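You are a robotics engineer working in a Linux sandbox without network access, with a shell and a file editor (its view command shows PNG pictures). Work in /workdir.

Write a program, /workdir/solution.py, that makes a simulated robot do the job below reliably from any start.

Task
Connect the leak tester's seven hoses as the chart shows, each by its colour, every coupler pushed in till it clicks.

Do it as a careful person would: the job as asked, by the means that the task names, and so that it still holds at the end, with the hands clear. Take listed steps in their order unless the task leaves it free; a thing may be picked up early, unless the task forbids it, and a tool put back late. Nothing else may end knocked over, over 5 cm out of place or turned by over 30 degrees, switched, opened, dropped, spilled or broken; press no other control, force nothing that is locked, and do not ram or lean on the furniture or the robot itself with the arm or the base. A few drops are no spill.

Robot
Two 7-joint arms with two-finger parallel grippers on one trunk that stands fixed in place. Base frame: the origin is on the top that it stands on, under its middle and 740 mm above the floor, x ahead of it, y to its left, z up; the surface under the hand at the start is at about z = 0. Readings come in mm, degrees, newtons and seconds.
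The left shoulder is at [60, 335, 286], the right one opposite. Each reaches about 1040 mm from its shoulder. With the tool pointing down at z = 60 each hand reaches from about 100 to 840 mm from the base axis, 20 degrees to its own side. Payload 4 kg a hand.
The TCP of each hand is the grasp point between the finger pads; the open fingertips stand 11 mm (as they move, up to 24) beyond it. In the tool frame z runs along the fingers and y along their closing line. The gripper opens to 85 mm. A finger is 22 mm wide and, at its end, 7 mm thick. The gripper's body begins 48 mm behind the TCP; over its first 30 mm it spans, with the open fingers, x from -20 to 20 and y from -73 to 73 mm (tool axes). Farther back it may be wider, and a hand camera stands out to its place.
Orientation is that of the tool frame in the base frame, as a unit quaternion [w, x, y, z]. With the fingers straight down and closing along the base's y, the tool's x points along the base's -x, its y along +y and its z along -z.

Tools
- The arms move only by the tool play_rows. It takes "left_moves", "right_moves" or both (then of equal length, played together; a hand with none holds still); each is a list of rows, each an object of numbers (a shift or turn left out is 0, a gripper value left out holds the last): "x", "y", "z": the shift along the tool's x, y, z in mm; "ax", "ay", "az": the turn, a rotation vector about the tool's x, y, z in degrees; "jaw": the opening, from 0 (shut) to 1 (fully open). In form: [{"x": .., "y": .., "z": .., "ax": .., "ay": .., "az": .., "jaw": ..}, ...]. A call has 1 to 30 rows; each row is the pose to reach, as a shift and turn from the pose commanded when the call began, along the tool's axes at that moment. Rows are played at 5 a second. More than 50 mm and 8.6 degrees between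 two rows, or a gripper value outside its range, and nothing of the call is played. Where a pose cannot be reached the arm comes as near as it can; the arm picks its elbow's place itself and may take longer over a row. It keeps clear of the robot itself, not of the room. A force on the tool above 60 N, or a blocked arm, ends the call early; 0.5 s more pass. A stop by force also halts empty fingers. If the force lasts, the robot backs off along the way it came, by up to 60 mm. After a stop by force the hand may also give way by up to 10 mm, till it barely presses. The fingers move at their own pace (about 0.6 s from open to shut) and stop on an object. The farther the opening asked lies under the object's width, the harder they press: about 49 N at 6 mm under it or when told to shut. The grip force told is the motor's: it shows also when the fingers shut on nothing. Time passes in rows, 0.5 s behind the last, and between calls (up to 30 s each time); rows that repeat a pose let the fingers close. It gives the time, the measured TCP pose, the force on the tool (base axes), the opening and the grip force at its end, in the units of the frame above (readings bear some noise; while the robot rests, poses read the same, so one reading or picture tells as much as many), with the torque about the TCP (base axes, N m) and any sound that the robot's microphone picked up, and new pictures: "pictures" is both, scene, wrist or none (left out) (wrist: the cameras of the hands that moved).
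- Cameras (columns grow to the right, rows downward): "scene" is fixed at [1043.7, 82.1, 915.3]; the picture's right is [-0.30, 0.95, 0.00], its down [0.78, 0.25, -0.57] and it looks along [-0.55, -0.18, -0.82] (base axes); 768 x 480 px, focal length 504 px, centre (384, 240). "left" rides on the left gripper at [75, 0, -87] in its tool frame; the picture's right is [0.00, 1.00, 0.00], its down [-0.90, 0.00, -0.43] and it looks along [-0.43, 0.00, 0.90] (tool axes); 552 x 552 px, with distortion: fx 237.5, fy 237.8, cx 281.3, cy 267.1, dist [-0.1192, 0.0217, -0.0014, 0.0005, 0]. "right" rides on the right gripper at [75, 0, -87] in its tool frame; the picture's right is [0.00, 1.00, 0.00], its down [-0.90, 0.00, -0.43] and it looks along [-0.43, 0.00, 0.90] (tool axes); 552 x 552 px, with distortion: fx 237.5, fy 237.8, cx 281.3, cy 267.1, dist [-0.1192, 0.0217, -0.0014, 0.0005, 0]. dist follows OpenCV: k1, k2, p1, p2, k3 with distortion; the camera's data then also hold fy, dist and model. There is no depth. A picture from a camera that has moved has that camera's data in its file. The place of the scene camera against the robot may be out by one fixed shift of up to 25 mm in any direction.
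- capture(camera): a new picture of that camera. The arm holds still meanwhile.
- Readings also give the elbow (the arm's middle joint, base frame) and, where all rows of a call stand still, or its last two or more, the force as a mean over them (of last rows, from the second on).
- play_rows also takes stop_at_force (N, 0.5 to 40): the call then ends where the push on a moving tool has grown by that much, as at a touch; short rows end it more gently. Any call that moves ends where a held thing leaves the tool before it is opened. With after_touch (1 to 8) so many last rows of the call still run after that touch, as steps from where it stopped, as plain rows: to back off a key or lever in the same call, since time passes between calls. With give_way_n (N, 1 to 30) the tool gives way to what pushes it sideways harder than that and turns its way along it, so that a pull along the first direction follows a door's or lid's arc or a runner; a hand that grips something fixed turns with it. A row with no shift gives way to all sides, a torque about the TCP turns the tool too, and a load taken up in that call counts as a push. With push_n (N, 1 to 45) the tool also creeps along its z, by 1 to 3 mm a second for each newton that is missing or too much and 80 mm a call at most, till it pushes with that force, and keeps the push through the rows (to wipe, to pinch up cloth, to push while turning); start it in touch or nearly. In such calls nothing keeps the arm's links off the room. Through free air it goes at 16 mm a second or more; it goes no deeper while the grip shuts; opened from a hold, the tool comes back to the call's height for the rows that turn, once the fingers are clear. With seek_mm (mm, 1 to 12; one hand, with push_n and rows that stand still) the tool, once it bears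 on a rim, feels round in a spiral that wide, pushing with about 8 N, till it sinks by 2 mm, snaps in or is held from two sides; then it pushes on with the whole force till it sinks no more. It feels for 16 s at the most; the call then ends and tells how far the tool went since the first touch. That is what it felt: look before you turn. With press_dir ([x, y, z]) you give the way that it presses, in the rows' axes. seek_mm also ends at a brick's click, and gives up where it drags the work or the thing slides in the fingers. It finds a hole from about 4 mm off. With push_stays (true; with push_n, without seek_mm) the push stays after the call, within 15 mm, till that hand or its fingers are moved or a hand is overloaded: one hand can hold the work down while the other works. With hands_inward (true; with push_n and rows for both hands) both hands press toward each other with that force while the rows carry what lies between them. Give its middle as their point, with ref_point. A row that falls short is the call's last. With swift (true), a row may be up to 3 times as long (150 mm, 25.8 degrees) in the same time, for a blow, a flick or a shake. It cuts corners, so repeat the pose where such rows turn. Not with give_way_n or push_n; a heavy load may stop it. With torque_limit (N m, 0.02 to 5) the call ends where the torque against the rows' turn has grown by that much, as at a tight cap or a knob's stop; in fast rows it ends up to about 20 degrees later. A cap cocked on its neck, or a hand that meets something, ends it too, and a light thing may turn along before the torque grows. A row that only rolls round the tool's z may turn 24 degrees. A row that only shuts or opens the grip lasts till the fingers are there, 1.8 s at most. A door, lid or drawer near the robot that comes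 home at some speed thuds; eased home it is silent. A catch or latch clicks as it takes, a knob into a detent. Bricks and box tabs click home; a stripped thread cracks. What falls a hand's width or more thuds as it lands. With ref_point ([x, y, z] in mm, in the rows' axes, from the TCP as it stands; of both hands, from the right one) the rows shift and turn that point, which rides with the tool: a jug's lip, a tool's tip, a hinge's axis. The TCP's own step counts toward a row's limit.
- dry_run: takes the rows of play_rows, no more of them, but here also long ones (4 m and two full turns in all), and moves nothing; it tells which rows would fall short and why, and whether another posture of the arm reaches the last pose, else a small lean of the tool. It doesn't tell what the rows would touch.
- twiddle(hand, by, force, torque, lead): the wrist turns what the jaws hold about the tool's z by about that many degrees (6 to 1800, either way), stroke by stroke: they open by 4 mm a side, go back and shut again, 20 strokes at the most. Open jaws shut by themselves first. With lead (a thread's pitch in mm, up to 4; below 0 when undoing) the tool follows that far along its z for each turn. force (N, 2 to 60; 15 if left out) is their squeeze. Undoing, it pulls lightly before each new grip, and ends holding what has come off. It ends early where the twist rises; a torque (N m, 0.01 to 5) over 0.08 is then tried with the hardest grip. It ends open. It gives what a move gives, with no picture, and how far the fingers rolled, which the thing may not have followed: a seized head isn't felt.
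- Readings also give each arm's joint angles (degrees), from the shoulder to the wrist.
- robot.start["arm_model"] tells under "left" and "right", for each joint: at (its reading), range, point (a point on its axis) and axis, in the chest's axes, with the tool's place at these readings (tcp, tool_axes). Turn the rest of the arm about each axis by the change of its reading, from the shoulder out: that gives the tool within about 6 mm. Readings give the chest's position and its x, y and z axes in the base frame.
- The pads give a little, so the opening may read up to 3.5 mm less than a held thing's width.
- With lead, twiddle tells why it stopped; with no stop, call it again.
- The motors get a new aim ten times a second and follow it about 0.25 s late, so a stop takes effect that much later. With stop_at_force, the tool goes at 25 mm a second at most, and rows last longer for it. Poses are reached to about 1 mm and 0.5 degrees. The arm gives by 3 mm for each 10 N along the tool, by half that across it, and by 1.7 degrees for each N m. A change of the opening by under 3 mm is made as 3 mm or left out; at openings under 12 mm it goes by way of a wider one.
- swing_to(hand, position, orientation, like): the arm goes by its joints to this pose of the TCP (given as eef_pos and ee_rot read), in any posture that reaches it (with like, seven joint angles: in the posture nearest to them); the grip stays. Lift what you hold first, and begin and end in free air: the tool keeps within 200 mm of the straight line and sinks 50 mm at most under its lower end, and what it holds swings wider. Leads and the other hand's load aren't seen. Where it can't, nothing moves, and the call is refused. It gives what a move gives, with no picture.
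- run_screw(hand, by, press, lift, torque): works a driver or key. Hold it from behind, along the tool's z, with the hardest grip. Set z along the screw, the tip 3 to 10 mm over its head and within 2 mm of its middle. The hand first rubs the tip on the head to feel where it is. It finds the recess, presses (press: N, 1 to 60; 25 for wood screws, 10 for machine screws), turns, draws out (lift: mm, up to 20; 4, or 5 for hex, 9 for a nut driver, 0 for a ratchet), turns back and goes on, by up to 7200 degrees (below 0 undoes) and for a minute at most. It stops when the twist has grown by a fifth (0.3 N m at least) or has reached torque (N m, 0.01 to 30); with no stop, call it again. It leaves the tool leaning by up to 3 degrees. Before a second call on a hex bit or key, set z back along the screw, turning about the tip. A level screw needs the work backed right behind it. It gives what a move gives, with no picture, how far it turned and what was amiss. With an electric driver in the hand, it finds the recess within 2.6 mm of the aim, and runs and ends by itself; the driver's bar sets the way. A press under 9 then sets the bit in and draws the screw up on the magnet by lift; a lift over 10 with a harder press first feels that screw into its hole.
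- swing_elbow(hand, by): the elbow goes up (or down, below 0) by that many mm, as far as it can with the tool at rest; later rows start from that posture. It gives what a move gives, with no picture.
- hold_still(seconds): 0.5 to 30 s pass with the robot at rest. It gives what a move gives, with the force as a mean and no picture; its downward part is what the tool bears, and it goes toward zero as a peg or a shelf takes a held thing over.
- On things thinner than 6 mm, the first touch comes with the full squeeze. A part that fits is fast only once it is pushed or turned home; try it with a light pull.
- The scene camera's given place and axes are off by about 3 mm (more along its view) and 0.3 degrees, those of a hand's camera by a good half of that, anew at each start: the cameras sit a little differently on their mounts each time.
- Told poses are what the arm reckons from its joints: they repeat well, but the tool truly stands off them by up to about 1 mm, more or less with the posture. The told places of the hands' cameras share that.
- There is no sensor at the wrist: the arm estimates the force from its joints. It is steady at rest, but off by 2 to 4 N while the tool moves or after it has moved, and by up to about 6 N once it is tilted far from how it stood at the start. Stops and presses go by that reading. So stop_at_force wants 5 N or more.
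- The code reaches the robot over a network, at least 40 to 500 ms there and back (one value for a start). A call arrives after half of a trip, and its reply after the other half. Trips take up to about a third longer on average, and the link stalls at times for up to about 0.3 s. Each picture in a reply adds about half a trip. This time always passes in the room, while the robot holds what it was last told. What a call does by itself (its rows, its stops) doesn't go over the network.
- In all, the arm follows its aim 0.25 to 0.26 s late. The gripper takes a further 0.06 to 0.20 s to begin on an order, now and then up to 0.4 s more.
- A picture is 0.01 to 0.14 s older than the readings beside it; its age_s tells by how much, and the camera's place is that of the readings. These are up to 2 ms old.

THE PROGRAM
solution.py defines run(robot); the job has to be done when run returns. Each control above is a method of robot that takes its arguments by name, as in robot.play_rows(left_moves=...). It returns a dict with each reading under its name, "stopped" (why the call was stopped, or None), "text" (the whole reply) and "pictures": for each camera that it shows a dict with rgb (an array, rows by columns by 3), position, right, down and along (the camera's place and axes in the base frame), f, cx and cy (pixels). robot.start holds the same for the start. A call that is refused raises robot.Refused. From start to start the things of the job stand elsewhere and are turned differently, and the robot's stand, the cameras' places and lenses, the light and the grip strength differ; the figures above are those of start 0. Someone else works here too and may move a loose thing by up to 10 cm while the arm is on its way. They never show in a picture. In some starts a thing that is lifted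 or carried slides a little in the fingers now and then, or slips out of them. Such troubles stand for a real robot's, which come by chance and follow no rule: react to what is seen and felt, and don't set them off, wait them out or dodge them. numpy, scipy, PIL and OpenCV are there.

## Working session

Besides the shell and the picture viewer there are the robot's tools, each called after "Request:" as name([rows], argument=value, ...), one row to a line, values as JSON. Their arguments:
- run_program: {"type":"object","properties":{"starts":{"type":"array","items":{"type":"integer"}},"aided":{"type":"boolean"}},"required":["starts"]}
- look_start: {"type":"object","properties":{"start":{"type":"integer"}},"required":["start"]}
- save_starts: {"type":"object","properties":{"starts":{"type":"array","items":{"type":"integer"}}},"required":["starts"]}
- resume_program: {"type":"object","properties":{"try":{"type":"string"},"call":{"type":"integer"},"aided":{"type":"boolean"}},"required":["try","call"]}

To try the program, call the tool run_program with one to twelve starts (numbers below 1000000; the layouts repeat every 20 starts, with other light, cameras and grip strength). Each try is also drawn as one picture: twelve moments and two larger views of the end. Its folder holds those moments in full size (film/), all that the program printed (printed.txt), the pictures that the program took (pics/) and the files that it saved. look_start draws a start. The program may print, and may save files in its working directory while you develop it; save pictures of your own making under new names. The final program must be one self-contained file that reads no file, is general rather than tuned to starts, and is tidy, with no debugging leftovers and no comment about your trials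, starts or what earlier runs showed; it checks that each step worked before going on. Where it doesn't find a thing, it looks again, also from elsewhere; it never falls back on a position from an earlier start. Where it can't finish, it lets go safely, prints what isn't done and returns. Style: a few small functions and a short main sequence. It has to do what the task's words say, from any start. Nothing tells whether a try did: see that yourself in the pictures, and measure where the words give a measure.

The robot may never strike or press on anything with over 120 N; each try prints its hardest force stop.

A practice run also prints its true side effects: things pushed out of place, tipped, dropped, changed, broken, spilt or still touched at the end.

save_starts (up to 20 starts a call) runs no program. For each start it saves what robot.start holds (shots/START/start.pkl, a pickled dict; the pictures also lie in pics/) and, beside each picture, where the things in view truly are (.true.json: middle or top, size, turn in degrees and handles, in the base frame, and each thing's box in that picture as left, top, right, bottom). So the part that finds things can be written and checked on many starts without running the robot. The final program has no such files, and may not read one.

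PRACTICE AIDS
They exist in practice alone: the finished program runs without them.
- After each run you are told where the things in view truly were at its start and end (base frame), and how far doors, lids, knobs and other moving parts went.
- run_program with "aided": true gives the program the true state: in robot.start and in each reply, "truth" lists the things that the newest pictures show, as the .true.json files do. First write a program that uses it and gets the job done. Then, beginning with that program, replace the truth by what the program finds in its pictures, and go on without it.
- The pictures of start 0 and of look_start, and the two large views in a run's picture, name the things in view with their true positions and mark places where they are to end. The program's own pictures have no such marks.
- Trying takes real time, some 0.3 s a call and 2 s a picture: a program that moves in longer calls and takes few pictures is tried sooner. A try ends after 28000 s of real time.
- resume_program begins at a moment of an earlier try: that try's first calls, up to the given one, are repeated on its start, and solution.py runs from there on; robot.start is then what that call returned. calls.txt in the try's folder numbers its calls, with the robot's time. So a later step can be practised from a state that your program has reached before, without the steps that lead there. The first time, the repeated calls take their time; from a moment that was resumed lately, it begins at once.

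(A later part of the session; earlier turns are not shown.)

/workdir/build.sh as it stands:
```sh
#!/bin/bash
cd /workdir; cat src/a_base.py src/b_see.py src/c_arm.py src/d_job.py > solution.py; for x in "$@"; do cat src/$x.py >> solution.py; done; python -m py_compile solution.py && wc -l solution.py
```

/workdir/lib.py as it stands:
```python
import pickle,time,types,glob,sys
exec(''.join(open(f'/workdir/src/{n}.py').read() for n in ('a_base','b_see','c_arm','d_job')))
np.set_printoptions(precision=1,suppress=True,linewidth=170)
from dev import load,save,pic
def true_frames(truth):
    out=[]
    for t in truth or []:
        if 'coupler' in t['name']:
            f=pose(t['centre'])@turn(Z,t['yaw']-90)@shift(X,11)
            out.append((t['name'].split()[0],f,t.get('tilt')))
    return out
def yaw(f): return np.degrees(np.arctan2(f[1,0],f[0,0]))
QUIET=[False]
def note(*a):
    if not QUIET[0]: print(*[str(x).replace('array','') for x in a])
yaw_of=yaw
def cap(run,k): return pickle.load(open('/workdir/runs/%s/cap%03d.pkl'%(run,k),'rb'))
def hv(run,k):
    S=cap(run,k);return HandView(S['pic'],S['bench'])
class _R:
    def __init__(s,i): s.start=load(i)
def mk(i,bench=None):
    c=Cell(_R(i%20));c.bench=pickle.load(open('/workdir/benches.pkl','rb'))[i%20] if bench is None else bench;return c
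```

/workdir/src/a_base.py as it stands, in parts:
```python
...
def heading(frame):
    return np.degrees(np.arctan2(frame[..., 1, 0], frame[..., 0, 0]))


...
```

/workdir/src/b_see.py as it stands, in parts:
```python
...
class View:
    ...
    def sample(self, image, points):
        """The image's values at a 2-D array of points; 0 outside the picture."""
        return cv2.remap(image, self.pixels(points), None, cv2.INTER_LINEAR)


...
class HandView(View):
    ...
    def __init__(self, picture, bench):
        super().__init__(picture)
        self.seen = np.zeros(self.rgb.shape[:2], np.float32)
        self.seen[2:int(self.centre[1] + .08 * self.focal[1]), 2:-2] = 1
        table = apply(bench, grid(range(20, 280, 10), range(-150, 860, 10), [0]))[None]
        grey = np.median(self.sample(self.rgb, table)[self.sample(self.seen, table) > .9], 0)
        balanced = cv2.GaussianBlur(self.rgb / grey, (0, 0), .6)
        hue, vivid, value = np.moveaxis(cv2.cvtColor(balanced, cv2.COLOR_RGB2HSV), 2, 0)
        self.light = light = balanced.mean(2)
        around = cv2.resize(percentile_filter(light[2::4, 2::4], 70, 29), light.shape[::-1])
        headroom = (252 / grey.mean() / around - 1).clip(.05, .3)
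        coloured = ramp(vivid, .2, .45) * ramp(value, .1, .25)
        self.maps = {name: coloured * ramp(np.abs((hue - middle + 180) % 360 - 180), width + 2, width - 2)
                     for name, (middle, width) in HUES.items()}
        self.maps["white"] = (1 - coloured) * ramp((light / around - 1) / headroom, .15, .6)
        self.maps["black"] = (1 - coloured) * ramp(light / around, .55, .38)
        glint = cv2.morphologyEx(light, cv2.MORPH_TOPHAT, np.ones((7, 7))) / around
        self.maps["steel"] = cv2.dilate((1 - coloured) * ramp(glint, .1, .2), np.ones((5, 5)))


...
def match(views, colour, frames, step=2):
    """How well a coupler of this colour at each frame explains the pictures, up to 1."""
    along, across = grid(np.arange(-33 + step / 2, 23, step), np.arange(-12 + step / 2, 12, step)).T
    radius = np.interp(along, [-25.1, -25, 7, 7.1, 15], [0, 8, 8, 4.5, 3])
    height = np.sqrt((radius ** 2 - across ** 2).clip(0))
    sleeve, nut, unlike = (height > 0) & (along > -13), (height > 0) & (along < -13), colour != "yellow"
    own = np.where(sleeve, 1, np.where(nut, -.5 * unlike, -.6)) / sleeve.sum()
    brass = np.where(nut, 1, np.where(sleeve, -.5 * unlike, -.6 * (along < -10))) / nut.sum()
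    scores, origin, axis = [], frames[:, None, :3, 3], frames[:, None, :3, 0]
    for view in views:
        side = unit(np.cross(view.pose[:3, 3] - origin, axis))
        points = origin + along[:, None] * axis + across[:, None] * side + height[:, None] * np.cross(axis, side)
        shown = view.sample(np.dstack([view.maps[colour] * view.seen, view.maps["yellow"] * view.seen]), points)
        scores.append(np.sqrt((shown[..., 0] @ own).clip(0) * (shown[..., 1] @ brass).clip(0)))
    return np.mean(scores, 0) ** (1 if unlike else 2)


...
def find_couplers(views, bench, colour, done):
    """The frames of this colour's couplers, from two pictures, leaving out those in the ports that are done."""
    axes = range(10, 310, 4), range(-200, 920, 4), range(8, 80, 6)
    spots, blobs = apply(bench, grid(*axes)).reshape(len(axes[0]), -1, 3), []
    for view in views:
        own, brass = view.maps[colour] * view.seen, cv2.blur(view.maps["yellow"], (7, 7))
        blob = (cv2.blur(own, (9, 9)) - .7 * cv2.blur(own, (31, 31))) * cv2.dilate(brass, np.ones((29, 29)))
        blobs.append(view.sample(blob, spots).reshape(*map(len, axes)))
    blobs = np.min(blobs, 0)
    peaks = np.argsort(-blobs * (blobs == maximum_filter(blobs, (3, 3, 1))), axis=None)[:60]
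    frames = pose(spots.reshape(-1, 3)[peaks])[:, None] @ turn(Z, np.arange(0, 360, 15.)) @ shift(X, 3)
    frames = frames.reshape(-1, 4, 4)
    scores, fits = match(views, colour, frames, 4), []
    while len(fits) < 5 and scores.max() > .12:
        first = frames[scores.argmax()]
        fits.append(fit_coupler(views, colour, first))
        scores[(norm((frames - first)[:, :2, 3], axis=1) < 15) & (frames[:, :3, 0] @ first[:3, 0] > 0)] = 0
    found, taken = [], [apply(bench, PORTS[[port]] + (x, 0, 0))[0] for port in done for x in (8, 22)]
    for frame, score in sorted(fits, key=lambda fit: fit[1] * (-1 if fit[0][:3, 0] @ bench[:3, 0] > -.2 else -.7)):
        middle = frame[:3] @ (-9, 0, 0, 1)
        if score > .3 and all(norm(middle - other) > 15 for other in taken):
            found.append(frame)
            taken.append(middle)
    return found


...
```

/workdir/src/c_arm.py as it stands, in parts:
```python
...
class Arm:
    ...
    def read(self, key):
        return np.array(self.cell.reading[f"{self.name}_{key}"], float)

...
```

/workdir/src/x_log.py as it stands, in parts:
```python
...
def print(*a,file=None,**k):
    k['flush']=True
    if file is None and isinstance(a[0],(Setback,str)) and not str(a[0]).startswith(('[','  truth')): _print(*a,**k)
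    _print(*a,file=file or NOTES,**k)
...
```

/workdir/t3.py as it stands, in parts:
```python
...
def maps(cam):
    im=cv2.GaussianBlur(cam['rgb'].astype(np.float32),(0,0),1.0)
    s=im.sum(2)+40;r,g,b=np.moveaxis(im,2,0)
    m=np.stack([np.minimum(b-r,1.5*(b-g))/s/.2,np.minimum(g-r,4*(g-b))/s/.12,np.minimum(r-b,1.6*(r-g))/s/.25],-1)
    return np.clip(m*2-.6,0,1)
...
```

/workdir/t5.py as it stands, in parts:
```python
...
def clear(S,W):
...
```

View /workdir/v/a.png

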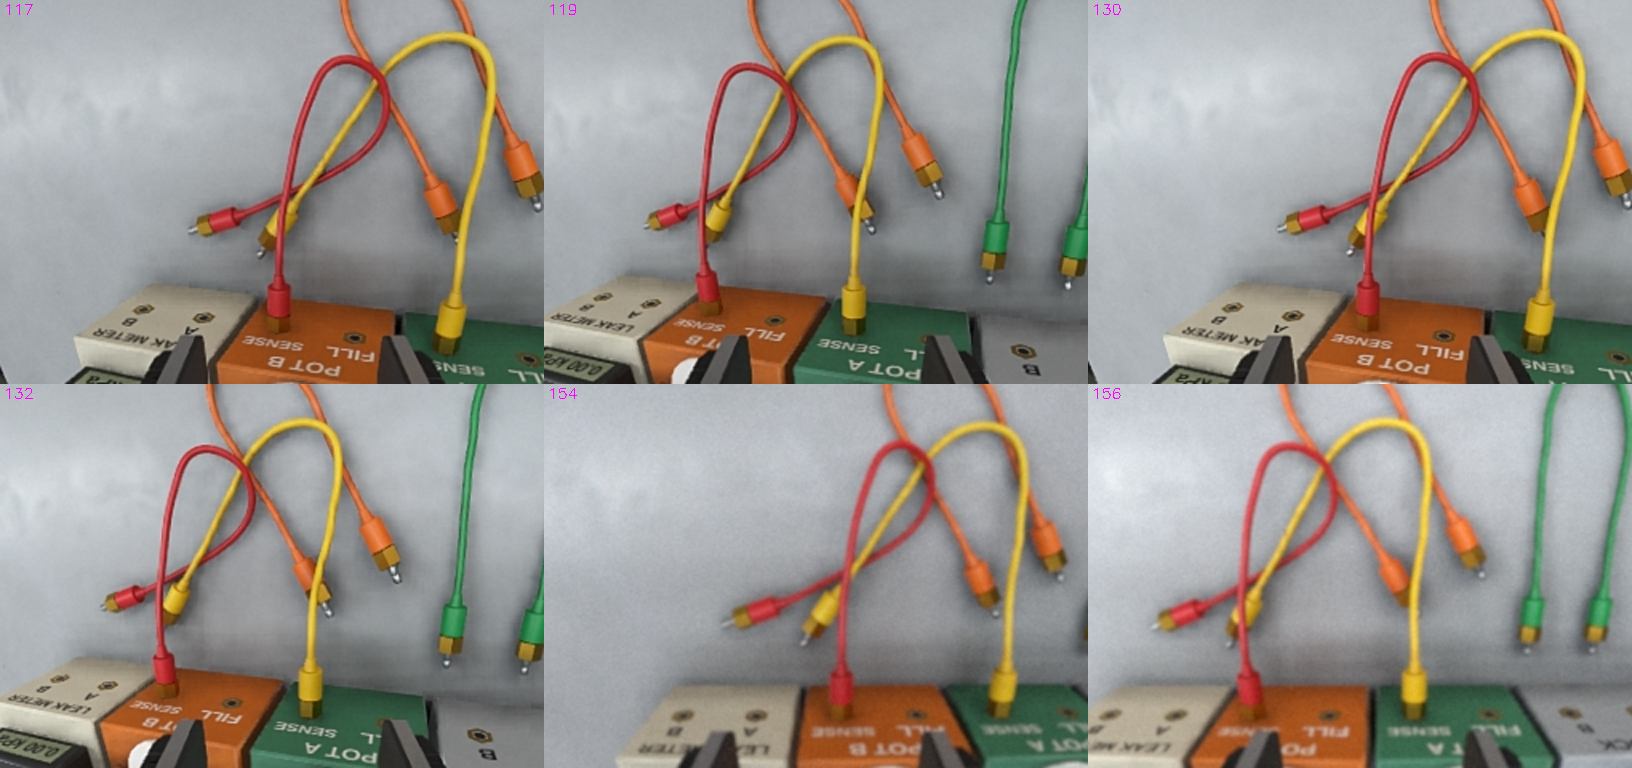

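```bash
cd /workdir; python - <<'E'
b=open('src/b_see.py').read()
b=b.replace('''        glint = cv2.morphologyEx''','''        self.thin = {name: cv2.morphologyEx(image, cv2.MORPH_TOPHAT, np.ones((13, 13))) for name, image in self.maps.items()}
        glint = cv2.morphologyEx''')
b=b.replace('''    """How well a coupler of this colour at each frame explains the pictures, up to 1."""''','''    """How well a coupler of this colour at each frame explains the pictures, up to 1; other hoses may hide parts of it."""''')
b=b.replace('''        shown = view.sample(np.dstack([view.maps[colour] * view.seen, view.maps["yellow"] * view.seen]), points)
        scores.append(np.sqrt((shown[..., 0] @ own).clip(0) * (shown[..., 1] @ brass).clip(0)))
''','''        others = np.max([view.thin[name] for name in view.thin if name not in (colour, "yellow", "black")], 0)
        shown, gold, hidden = (view.sample(image * view.seen, points) for image in (view.maps[colour], view.maps["yellow"], others))
        parts = [(image @ weights).clip(0) / (1 - hidden @ weights.clip(0)).clip(.65) for image, weights in ((shown, own), (gold, brass))]
        scores.append(np.sqrt(parts[0] * parts[1]))
''')
b=b.replace('''        if score > .3 and all(norm(middle - other) > 15 for other in taken):
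''','''        local = inv(bench) @ frame
        possible = local[0, 3] + 20 * local[0, 0] > 15 and (local[2, 3] < 25 or local[0, 0] > .7 or local[0, 3] > 60)
        note("   cand", local[:3, 3].round(), round(heading(local)), round(score, 2), possible)
        if score > .3 and possible and all(norm(middle - other) > 15 for other in taken):
''')
open('src/b_see.py','w').write(b)
E
cat > r3.py <<'E'
from lib import *
import re
C=[]
note=lambda *a:C.append(a)
for run in sys.argv[1:]:
    pl=set();last=None;seen=None
    L=open(f'runs/{run}/notes.txt').read()
    for blk in L.split('== ')[1:]:
        port,colour=blk.split()[:2]
        a,b=map(int,re.search(r'\[(\d+)\] \[(\d+)\]',blk).groups())
        views=[hv(run,a),hv(run,b)];B=cap(run,a)['bench'];C.clear()
        vac=[p for p in CHART[colour] if p not in pl]
        f=find_couplers(views,B,colour,pl)
        sc={tuple(c[1]):c[3] for c in C}
        s=' '.join('%s y%d %.2f'%((inv(B)@x)[:3,3].round().astype(int),heading(inv(B)@x),sc[tuple((inv(B)@x)[:3,3].round())]) for x in f)
        rest=[c for c in C if c[4] and all(norm(c[1]-(inv(B)@x)[:3,3])>25 for x in f) and all(norm(c[1]-PORTS[p]-(25,0,0))>25 for p in pl)]
        key=(colour,len(vac),[tuple(((inv(B)@x)[:2,3]/12).round()) for x in f])
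        if key!=seen: print(run[4:],a,colour,len(vac),'' if len(f)==len(vac) else '<<<',s,'| next',max([c[3] for c in rest]+[0]))
        seen=key
        if 'snap' in blk: pl.add(int(port))
E
(python r3.py 012_start0 012_start1 012_start3 > /tmp/a.txt &  python r3.py 012_start4 012_start10 012_start11 > /tmp/b.txt; wait); cat /tmp/a.txt /tmp/b.txt | grep -E "<<<|yellow| 0\.[34][0-9] |next 0.[23]"; cat /tmp/a.txt /tmp/b.txt | wc -l
```

```text
   cand [237. 687.   8.] 60 0.39 True
7Traceback (most recent call last):
  File "/workdir/r3.py", line 15, in <module>
    s=' '.join('%s y%d %.2f'%((inv(B)@x)[:3,3].round().astype(int),heading(inv(B)@x),sc[tuple((inv(B)@x)[:3,3].round())]) for x in f)
  File "/workdir/r3.py", line 15, in <genexpr>
    s=' '.join('%s y%d %.2f'%((inv(B)@x)[:3,3].round().astype(int),heading(inv(B)@x),sc[tuple((inv(B)@x)[:3,3].round())]) for x in f)
                                                                                     ~~^^^^^^^^^^^^^^^^^^^^^^^^^^^^^^^^^
KeyError: (np.float64(137.0), np.float64(705.0), np.float64(8.0))
Traceback (most recent call last):
  File "/workdir/r3.py", line 15, in <module>
    s=' '.join('%s y%d %.2f'%((inv(B)@x)[:3,3].round().astype(int),heading(inv(B)@x),sc[tuple((inv(B)@x)[:3,3].round())]) for x in f)
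  File "/workdir/r3.py", line 15, in <genexpr>
    s=' '.join('%s y%d %.2f'%((inv(B)@x)[:3,3].round().astype(int),heading(inv(B)@x),sc[tuple((inv(B)@x)[:3,3].round())]) for x in f)
                                                                                     ~~^^^^^^^^^^^^^^^^^^^^^^^^^^^^^^^^^
KeyError: (np.float64(93.0), np.float64(742.0), np.float64(8.0))
```

```bash
cd /workdir; ls; wc -l src/*.py; cat build.sh; cat src/a_base.py
```

```text
__pycache__
benches.pkl
build.sh
caps.py
dev.py
fake.py
head.py
kin.py
layouts.pkl
lib.py
mont.py
nt.sh
old
p1.py
p2.py
p3.py
p4.py
p5.py
p6.py
p7.py
p8.py
pics
pr.py
q1.py
q2.py
r1.py
r2.py
r3.py
runs
shots
solution.py
src
start0
t1.py
t2.py
t3.py
t4.py
t5.py
t6.py
t7.py
t8.py
t9.py
v
   85 src/a_base.py
  194 src/b_see.py
  217 src/c_arm.py
  352 src/d_job.py
   43 src/x_exp.py
   41 src/x_log.py
   21 src/x_survey.py
  953 total
#!/bin/bash
cd /workdir; cat src/a_base.py src/b_see.py src/c_arm.py src/d_job.py > solution.py; for x in "$@"; do cat src/$x.py >> solution.py; done; python -m py_compile solution.py && wc -l solution.py
"""Connects the leak tester's seven hoses.

Lengths are in mm, angles in degrees, poses are 4 x 4 matrices in the base frame.
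Bench frame: origin on the table under the first port, x out of the tester's face, y along the ports, z up.
Coupler frame: origin on its axis where the sleeve is gripped, x toward the hose.
"""
from functools import partial

import cv2
import numpy as np
from numpy.linalg import inv, norm
from scipy.ndimage import maximum_filter, percentile_filter
from scipy.spatial.transform import Rotation

X, Y, Z = np.eye(3)

# The tester, in the bench frame.
PORTS = np.array([(0, y, 50) for y in (0, 58, 116, 168, 220, 278, 330, 382, 440, 492, 550, 602, 660, 712)], float)
MODULES = {"blue": (90, 246), "green": (414, 518), "orange": (524, 628)}
FIXTURES = np.array([[(-70, -26, 0), (0, 738, 100)],        # body
                     [(-70, -26, 0), (-22, 738, 138)],      # fittings on top
                     [(-48, 35, 0), (-27, 81, 153)],        # gauge
                     [(-175, 50, 0), (-155, 662, 392)]])    # chart

# The chart: the two ports of each hose.
CHART = {"blue": (0, 2), "white": (1, 3), "black": (4, 5), "green": (6, 8),
         "orange": (7, 10), "yellow": (9, 12), "red": (11, 13)}

AXIS_HEIGHT, NOSE, NIPPLE = 8, 37, 12     # of a coupler: axis over the table, tip ahead of the grip, travel till home
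FINGERTIP, OPENING, HOVER, POISE, STANDOFF = 23.5, 30, 90, 22, 22


class Setback(Exception):
    """A step did not work; the job goes on from a new look."""


# ---------------------------------------------------------------- geometry

def unit(v):
    return v / norm(v, axis=-1, keepdims=True)


def grid(*axes):
    """All combinations of the given values, one per row."""
    return np.stack(np.meshgrid(*axes, indexing="ij"), -1).reshape(-1, len(axes)).astype(float)


def pose(position=(0, 0, 0), rotation=np.eye(3)):
    position = np.asarray(position, float)
    result = np.tile(np.eye(4), np.broadcast_shapes(position.shape[:-1], rotation.shape[:-2]) + (1, 1))
    result[..., :3, :3], result[..., :3, 3] = rotation, position
    return result


def shift(axis, length):
    return pose(np.multiply.outer(length, axis))


def turn(axis, angle):
    cross = np.cross(np.eye(3), axis)
    angle = np.radians(angle)[..., None, None]
    return pose(rotation=np.eye(3) + np.sin(angle) * cross + (1 - np.cos(angle)) * cross @ cross)


def apply(frame, points):
    return points @ frame[..., :3, :3].swapaxes(-1, -2) + frame[..., None, :3, 3]


def leaning(twist, roll, pitch):
    """The tool pointing down in a frame, its camera on the +x side, then leant over and twisted."""
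    return turn(Z, twist) @ turn(X, roll) @ turn(Y, pitch) @ turn(X, 180)

def heading(frame):
    return np.degrees(np.arctan2(frame[..., 1, 0], frame[..., 0, 0]))


def level(frame, height):
    """The frame laid flat at this height."""
    return pose(np.r_[frame[:2, 3], height]) @ turn(Z, heading(frame))


def as_row(change):
    return np.r_[change[:3, 3], Rotation.from_matrix(change[:3, :3]).as_rotvec(degrees=True)]
```

```bash
cd /workdir; cat src/b_see.py
```

```text
# ---------------------------------------------------------------- seeing

class View:
    """A picture with its camera."""

    def __init__(self, picture):
        self.rgb = picture["rgb"].astype(np.float32)
        self.pose = pose(picture["position"], np.c_[picture["right"], picture["down"], picture["along"]])
        self.focal = np.array([picture["f"], picture.get("fy", picture["f"])])
        self.centre = np.array([picture["cx"], picture["cy"]])
        self.dist = np.array(picture.get("dist", np.zeros(5)), float)

    def pixels(self, points):
        local = apply(inv(self.pose), points)
        x, y = np.moveaxis(local[..., :2] / local[..., 2:].clip(1), -1, 0).clip(-2, 2)
        k1, k2, p1, p2, k3 = self.dist
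        r2 = x * x + y * y
        gain = 1 + r2 * (k1 + r2 * (k2 + r2 * k3))
        bent = [x * gain + 2 * p1 * x * y + p2 * (r2 + 2 * x * x), y * gain + 2 * p2 * x * y + p1 * (r2 + 2 * y * y)]
        return (np.stack(bent, -1) * self.focal + self.centre).astype(np.float32)

    def sample(self, image, points):
        """The image's values at a 2-D array of points; 0 outside the picture."""
        return cv2.remap(image, self.pixels(points), None, cv2.INTER_LINEAR)


def module_colours(view):
    """How blue, green and orange each pixel is."""
    red, green, blue = np.moveaxis(cv2.GaussianBlur(view.rgb, (0, 0), 1), 2, 0)
    excess = [10 * np.minimum(blue - red, 1.5 * (blue - green)), 16 * np.minimum(green - red, 4 * (green - blue)),
              8 * np.minimum(red - blue, 1.6 * (red - green))]
    return (np.stack(excess, -1) / (red + green + blue + 40)[..., None] - .6).clip(0, 1)


def find_bench(views, guess=None):
    """The bench frame that lays the tester's coloured modules over the pictures, and how well it does."""
    points = np.array([(x, y, z) for y in np.arange(40, 700, 18.) for x, z in ((0, 20), (0, 80), (-12, 100), (-58, 100), (25, 0))])
    inside = [(low < points[:, 1]) & (points[:, 1] < high) & (points[:, 0] <= 0) for low, high in MODULES.values()]
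    weights, images = np.where(inside, 1, -.15).T, [module_colours(view) for view in views]

    def best(frames):
        scores = sum((view.sample(image, apply(frames, points)) * weights).sum((1, 2)) for view, image in zip(views, images))
        return frames[scores.argmax()], scores.max()

    middle = shift(Y, PORTS[:, 1].mean())
    if guess is None:
        places = pose(grid(range(200, 800, 25), range(-350, 350, 25), [0]))
        guess = max((best(places @ turn(Z, yaw) @ inv(middle)) for yaw in range(-120, 121, 6)), key=lambda b: b[1])[0]
    for size in (8, 4, 2, 1):
        x, y, yaw = size * grid(*[range(-3, 4)] * 3).T
        guess, score = best(guess @ middle @ shift(X, x) @ shift(Y, y) @ turn(Z, yaw / 5) @ inv(middle))
    return guess, score


def climb(score, frame, steps, rounds=3):
    """The frame near this one with the highest score; steps are along x, y, z, then about x, y, z."""
    moves = grid(*[(-step, 0, step) if step else [0] for step in steps])
    for scale in np.repeat(.5 ** np.arange(rounds), 2):
        frames = frame @ pose(scale * moves[:, :3], Rotation.from_rotvec(scale * moves[:, 3:], degrees=True).as_matrix())
        scores = score(frames)
        frame = frames[scores.argmax()]
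    return frame, scores.max()


HUES = {"red": (352, 15), "orange": (18, 9), "yellow": (45, 17), "green": (139, 30), "blue": (221, 25)}


def ramp(value, low, high):
    return ((value - low) / (high - low)).clip(0, 1)


class HandView(View):
    """A hand camera's picture, sorted into the hoses' colours; only what lies ahead of the fingers counts as seen."""

    def __init__(self, picture, bench):
        super().__init__(picture)
        self.seen = np.zeros(self.rgb.shape[:2], np.float32)
        self.seen[2:int(self.centre[1] + .08 * self.focal[1]), 2:-2] = 1
        table = apply(bench, grid(range(20, 280, 10), range(-150, 860, 10), [0]))[None]
        grey = np.median(self.sample(self.rgb, table)[self.sample(self.seen, table) > .9], 0)
        balanced = cv2.GaussianBlur(self.rgb / grey, (0, 0), .6)
        hue, vivid, value = np.moveaxis(cv2.cvtColor(balanced, cv2.COLOR_RGB2HSV), 2, 0)
        self.light = light = balanced.mean(2)
        around = cv2.resize(percentile_filter(light[2::4, 2::4], 70, 29), light.shape[::-1])
        headroom = (252 / grey.mean() / around - 1).clip(.05, .3)
        coloured = ramp(vivid, .2, .45) * ramp(value, .1, .25)
        self.maps = {name: coloured * ramp(np.abs((hue - middle + 180) % 360 - 180), width + 2, width - 2)
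                     for name, (middle, width) in HUES.items()}
        self.maps["white"] = (1 - coloured) * ramp((light / around - 1) / headroom, .15, .6)
        self.maps["black"] = (1 - coloured) * ramp(light / around, .55, .38)
        self.thin = {name: cv2.morphologyEx(image, cv2.MORPH_TOPHAT, np.ones((13, 13))) for name, image in self.maps.items()}
        glint = cv2.morphologyEx(light, cv2.MORPH_TOPHAT, np.ones((7, 7))) / around
        self.maps["steel"] = cv2.dilate((1 - coloured) * ramp(glint, .1, .2), np.ones((5, 5)))


def occupied(views, points, apart_from=None):
    """How surely something is at each point: all the pictures show the same colour there."""
    return np.max([np.min([view.sample(view.maps[name] * view.seen, points) for view in views], 0)
                   for name in views[0].maps if name != apart_from], 0)


def match(views, colour, frames, step=2):
    """How well a coupler of this colour at each frame explains the pictures, up to 1; other hoses may hide parts of it."""
    along, across = grid(np.arange(-33 + step / 2, 23, step), np.arange(-12 + step / 2, 12, step)).T
    radius = np.interp(along, [-25.1, -25, 7, 7.1, 15], [0, 8, 8, 4.5, 3])
    height = np.sqrt((radius ** 2 - across ** 2).clip(0))
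    sleeve, nut, unlike = (height > 0) & (along > -13), (height > 0) & (along < -13), colour != "yellow"
    own = np.where(sleeve, 1, np.where(nut, -.5 * unlike, -.6)) / sleeve.sum()
    brass = np.where(nut, 1, np.where(sleeve, -.5 * unlike, -.6 * (along < -10))) / nut.sum()
    scores, origin, axis = [], frames[:, None, :3, 3], frames[:, None, :3, 0]
    for view in views:
        side = unit(np.cross(view.pose[:3, 3] - origin, axis))
        points = origin + along[:, None] * axis + across[:, None] * side + height[:, None] * np.cross(axis, side)
        others = np.max([view.thin[name] for name in view.thin if name not in (colour, "yellow", "black")], 0)
        shown, gold, hidden = (view.sample(image * view.seen, points) for image in (view.maps[colour], view.maps["yellow"], others))
        parts = [(image @ weights).clip(0) / (1 - hidden @ weights.clip(0)).clip(.65) for image, weights in ((shown, own), (gold, brass))]
        scores.append(np.sqrt(parts[0] * parts[1]))
    return np.mean(scores, 0) ** (1 if unlike else 2)


def fit_coupler(views, colour, frame):
    """The best frame near this one and its score; flat on the table, unless the pictures say otherwise."""
    score = partial(match, views, colour)
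    free, free_score = climb(score, frame, (2, 2, 4, 0, 8, 6))
    flat, flat_score = climb(score, level(free, AXIS_HEIGHT), (1, 1, 0, 0, 0, 3))
    return (flat, flat_score) if flat_score > .9 * free_score or free[2, 3] < AXIS_HEIGHT else (free, free_score)


def find_couplers(views, bench, colour, done):
    """The frames of this colour's couplers, from two pictures, leaving out those in the ports that are done."""
    axes = range(10, 310, 4), range(-200, 920, 4), range(8, 80, 6)
    spots, blobs = apply(bench, grid(*axes)).reshape(len(axes[0]), -1, 3), []
    for view in views:
        own, brass = view.maps[colour] * view.seen, cv2.blur(view.maps["yellow"], (7, 7))
        blob = (cv2.blur(own, (9, 9)) - .7 * cv2.blur(own, (31, 31))) * cv2.dilate(brass, np.ones((29, 29)))
        blobs.append(view.sample(blob, spots).reshape(*map(len, axes)))
    blobs = np.min(blobs, 0)
    peaks = np.argsort(-blobs * (blobs == maximum_filter(blobs, (3, 3, 1))), axis=None)[:60]
    frames = pose(spots.reshape(-1, 3)[peaks])[:, None] @ turn(Z, np.arange(0, 360, 15.)) @ shift(X, 3)
    frames = frames.reshape(-1, 4, 4)
    scores, fits = match(views, colour, frames, 4), []
    while len(fits) < 5 and scores.max() > .12:
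        first = frames[scores.argmax()]
        fits.append(fit_coupler(views, colour, first))
        scores[(norm((frames - first)[:, :2, 3], axis=1) < 15) & (frames[:, :3, 0] @ first[:3, 0] > 0)] = 0
    found, taken = [], [apply(bench, PORTS[[port]] + (x, 0, 0))[0] for port in done for x in (8, 22)]
    for frame, score in sorted(fits, key=lambda fit: fit[1] * (-1 if fit[0][:3, 0] @ bench[:3, 0] > -.2 else -.7)):
        middle = frame[:3] @ (-9, 0, 0, 1)
        local = inv(bench) @ frame
        possible = local[0, 3] + 20 * local[0, 0] > 15 and (local[2, 3] < 25 or local[0, 0] > .7 or local[0, 3] > 60)
        note("   cand", local[:3, 3].round(), round(heading(local)), round(score, 2), possible)
        if score > .3 and possible and all(norm(middle - other) > 15 for other in taken):
            found.append(frame)
            taken.append(middle)
    return found


def follow_hose(views, colour, frame):
    """The coupler's frame, then level frames along its hose, every 15 mm."""
    bend, rise = grid(range(-24, 25, 4), (-6, -3, 0, 3, 6)).T
    frames = [frame @ shift(X, 15)]
    for _ in range(7):
        last = level(frames[-1], frames[-1][2, 3])
        tries = last @ turn(Z, bend) @ shift(X, 15) @ shift(Z, rise.clip(3 - last[2, 3]))
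        points = last[:3, 3] + (tries - last)[:, None, :3, 3] * np.linspace(.3, 1.6, 9)[:, None]
        shown = np.min([view.sample(cv2.blur(view.maps[colour], (3, 3)), points) for view in views], 0)
        frames.append(tries[(shown.mean(1) - (bend / 70) ** 2 - ((rise + 2) / 30) ** 2).argmax()])
    return np.array([frame] + frames[1:])


def off_centre(view, frame):
    """How far to the side the camera shows the middle between the fingers that hold a coupler at this frame."""
    points = apply(frame, grid(np.arange(-12, 18, .25), np.arange(-20, 20.1, .25), [5])).reshape(-1, 161, 3)
    patch = cv2.GaussianBlur(view.sample(view.rgb, points), (0, 0), 2)
    edges = norm(np.gradient(np.sqrt(patch + 10), axis=1), axis=2)
    edges = edges.clip(0, np.percentile(edges, 92))
    edges -= edges.mean()
    strips = {fold / 4: edges[:, 20 + fold:141 + fold] for fold in range(-20, 21)}
    return max(strips, key=lambda fold: (strips[fold] * strips[fold][:, ::-1]).sum())


def find_port(view, frame):
    """The frame of the port near this one, from its dark hole in a brass ring, and how clearly that shows."""
    radius, angle = grid((1, 2.2, 4.4, 5.8, 6.4), np.radians(range(0, 360, 20))).T
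    points = np.c_[0 * angle, radius * np.cos(angle), radius * np.sin(angle)]

    def ring(tries):
        brass, light = (view.sample(image, apply(tries, points)) for image in (view.maps["yellow"], view.light))
        rim, hole = light[:, radius > 4].mean(1), light[:, radius < 3].mean(1)
        return brass[:, radius > 5].mean(1) - brass[:, radius < 5].mean(1) + (rim - hole) / (rim + hole + .1)

    tries = frame @ pose(grid(range(-13, 14), range(-9, 10), [0]))
    return climb(ring, tries[ring(tries).argmax()], (.5, .5, 0, 0, 0, 0))
```

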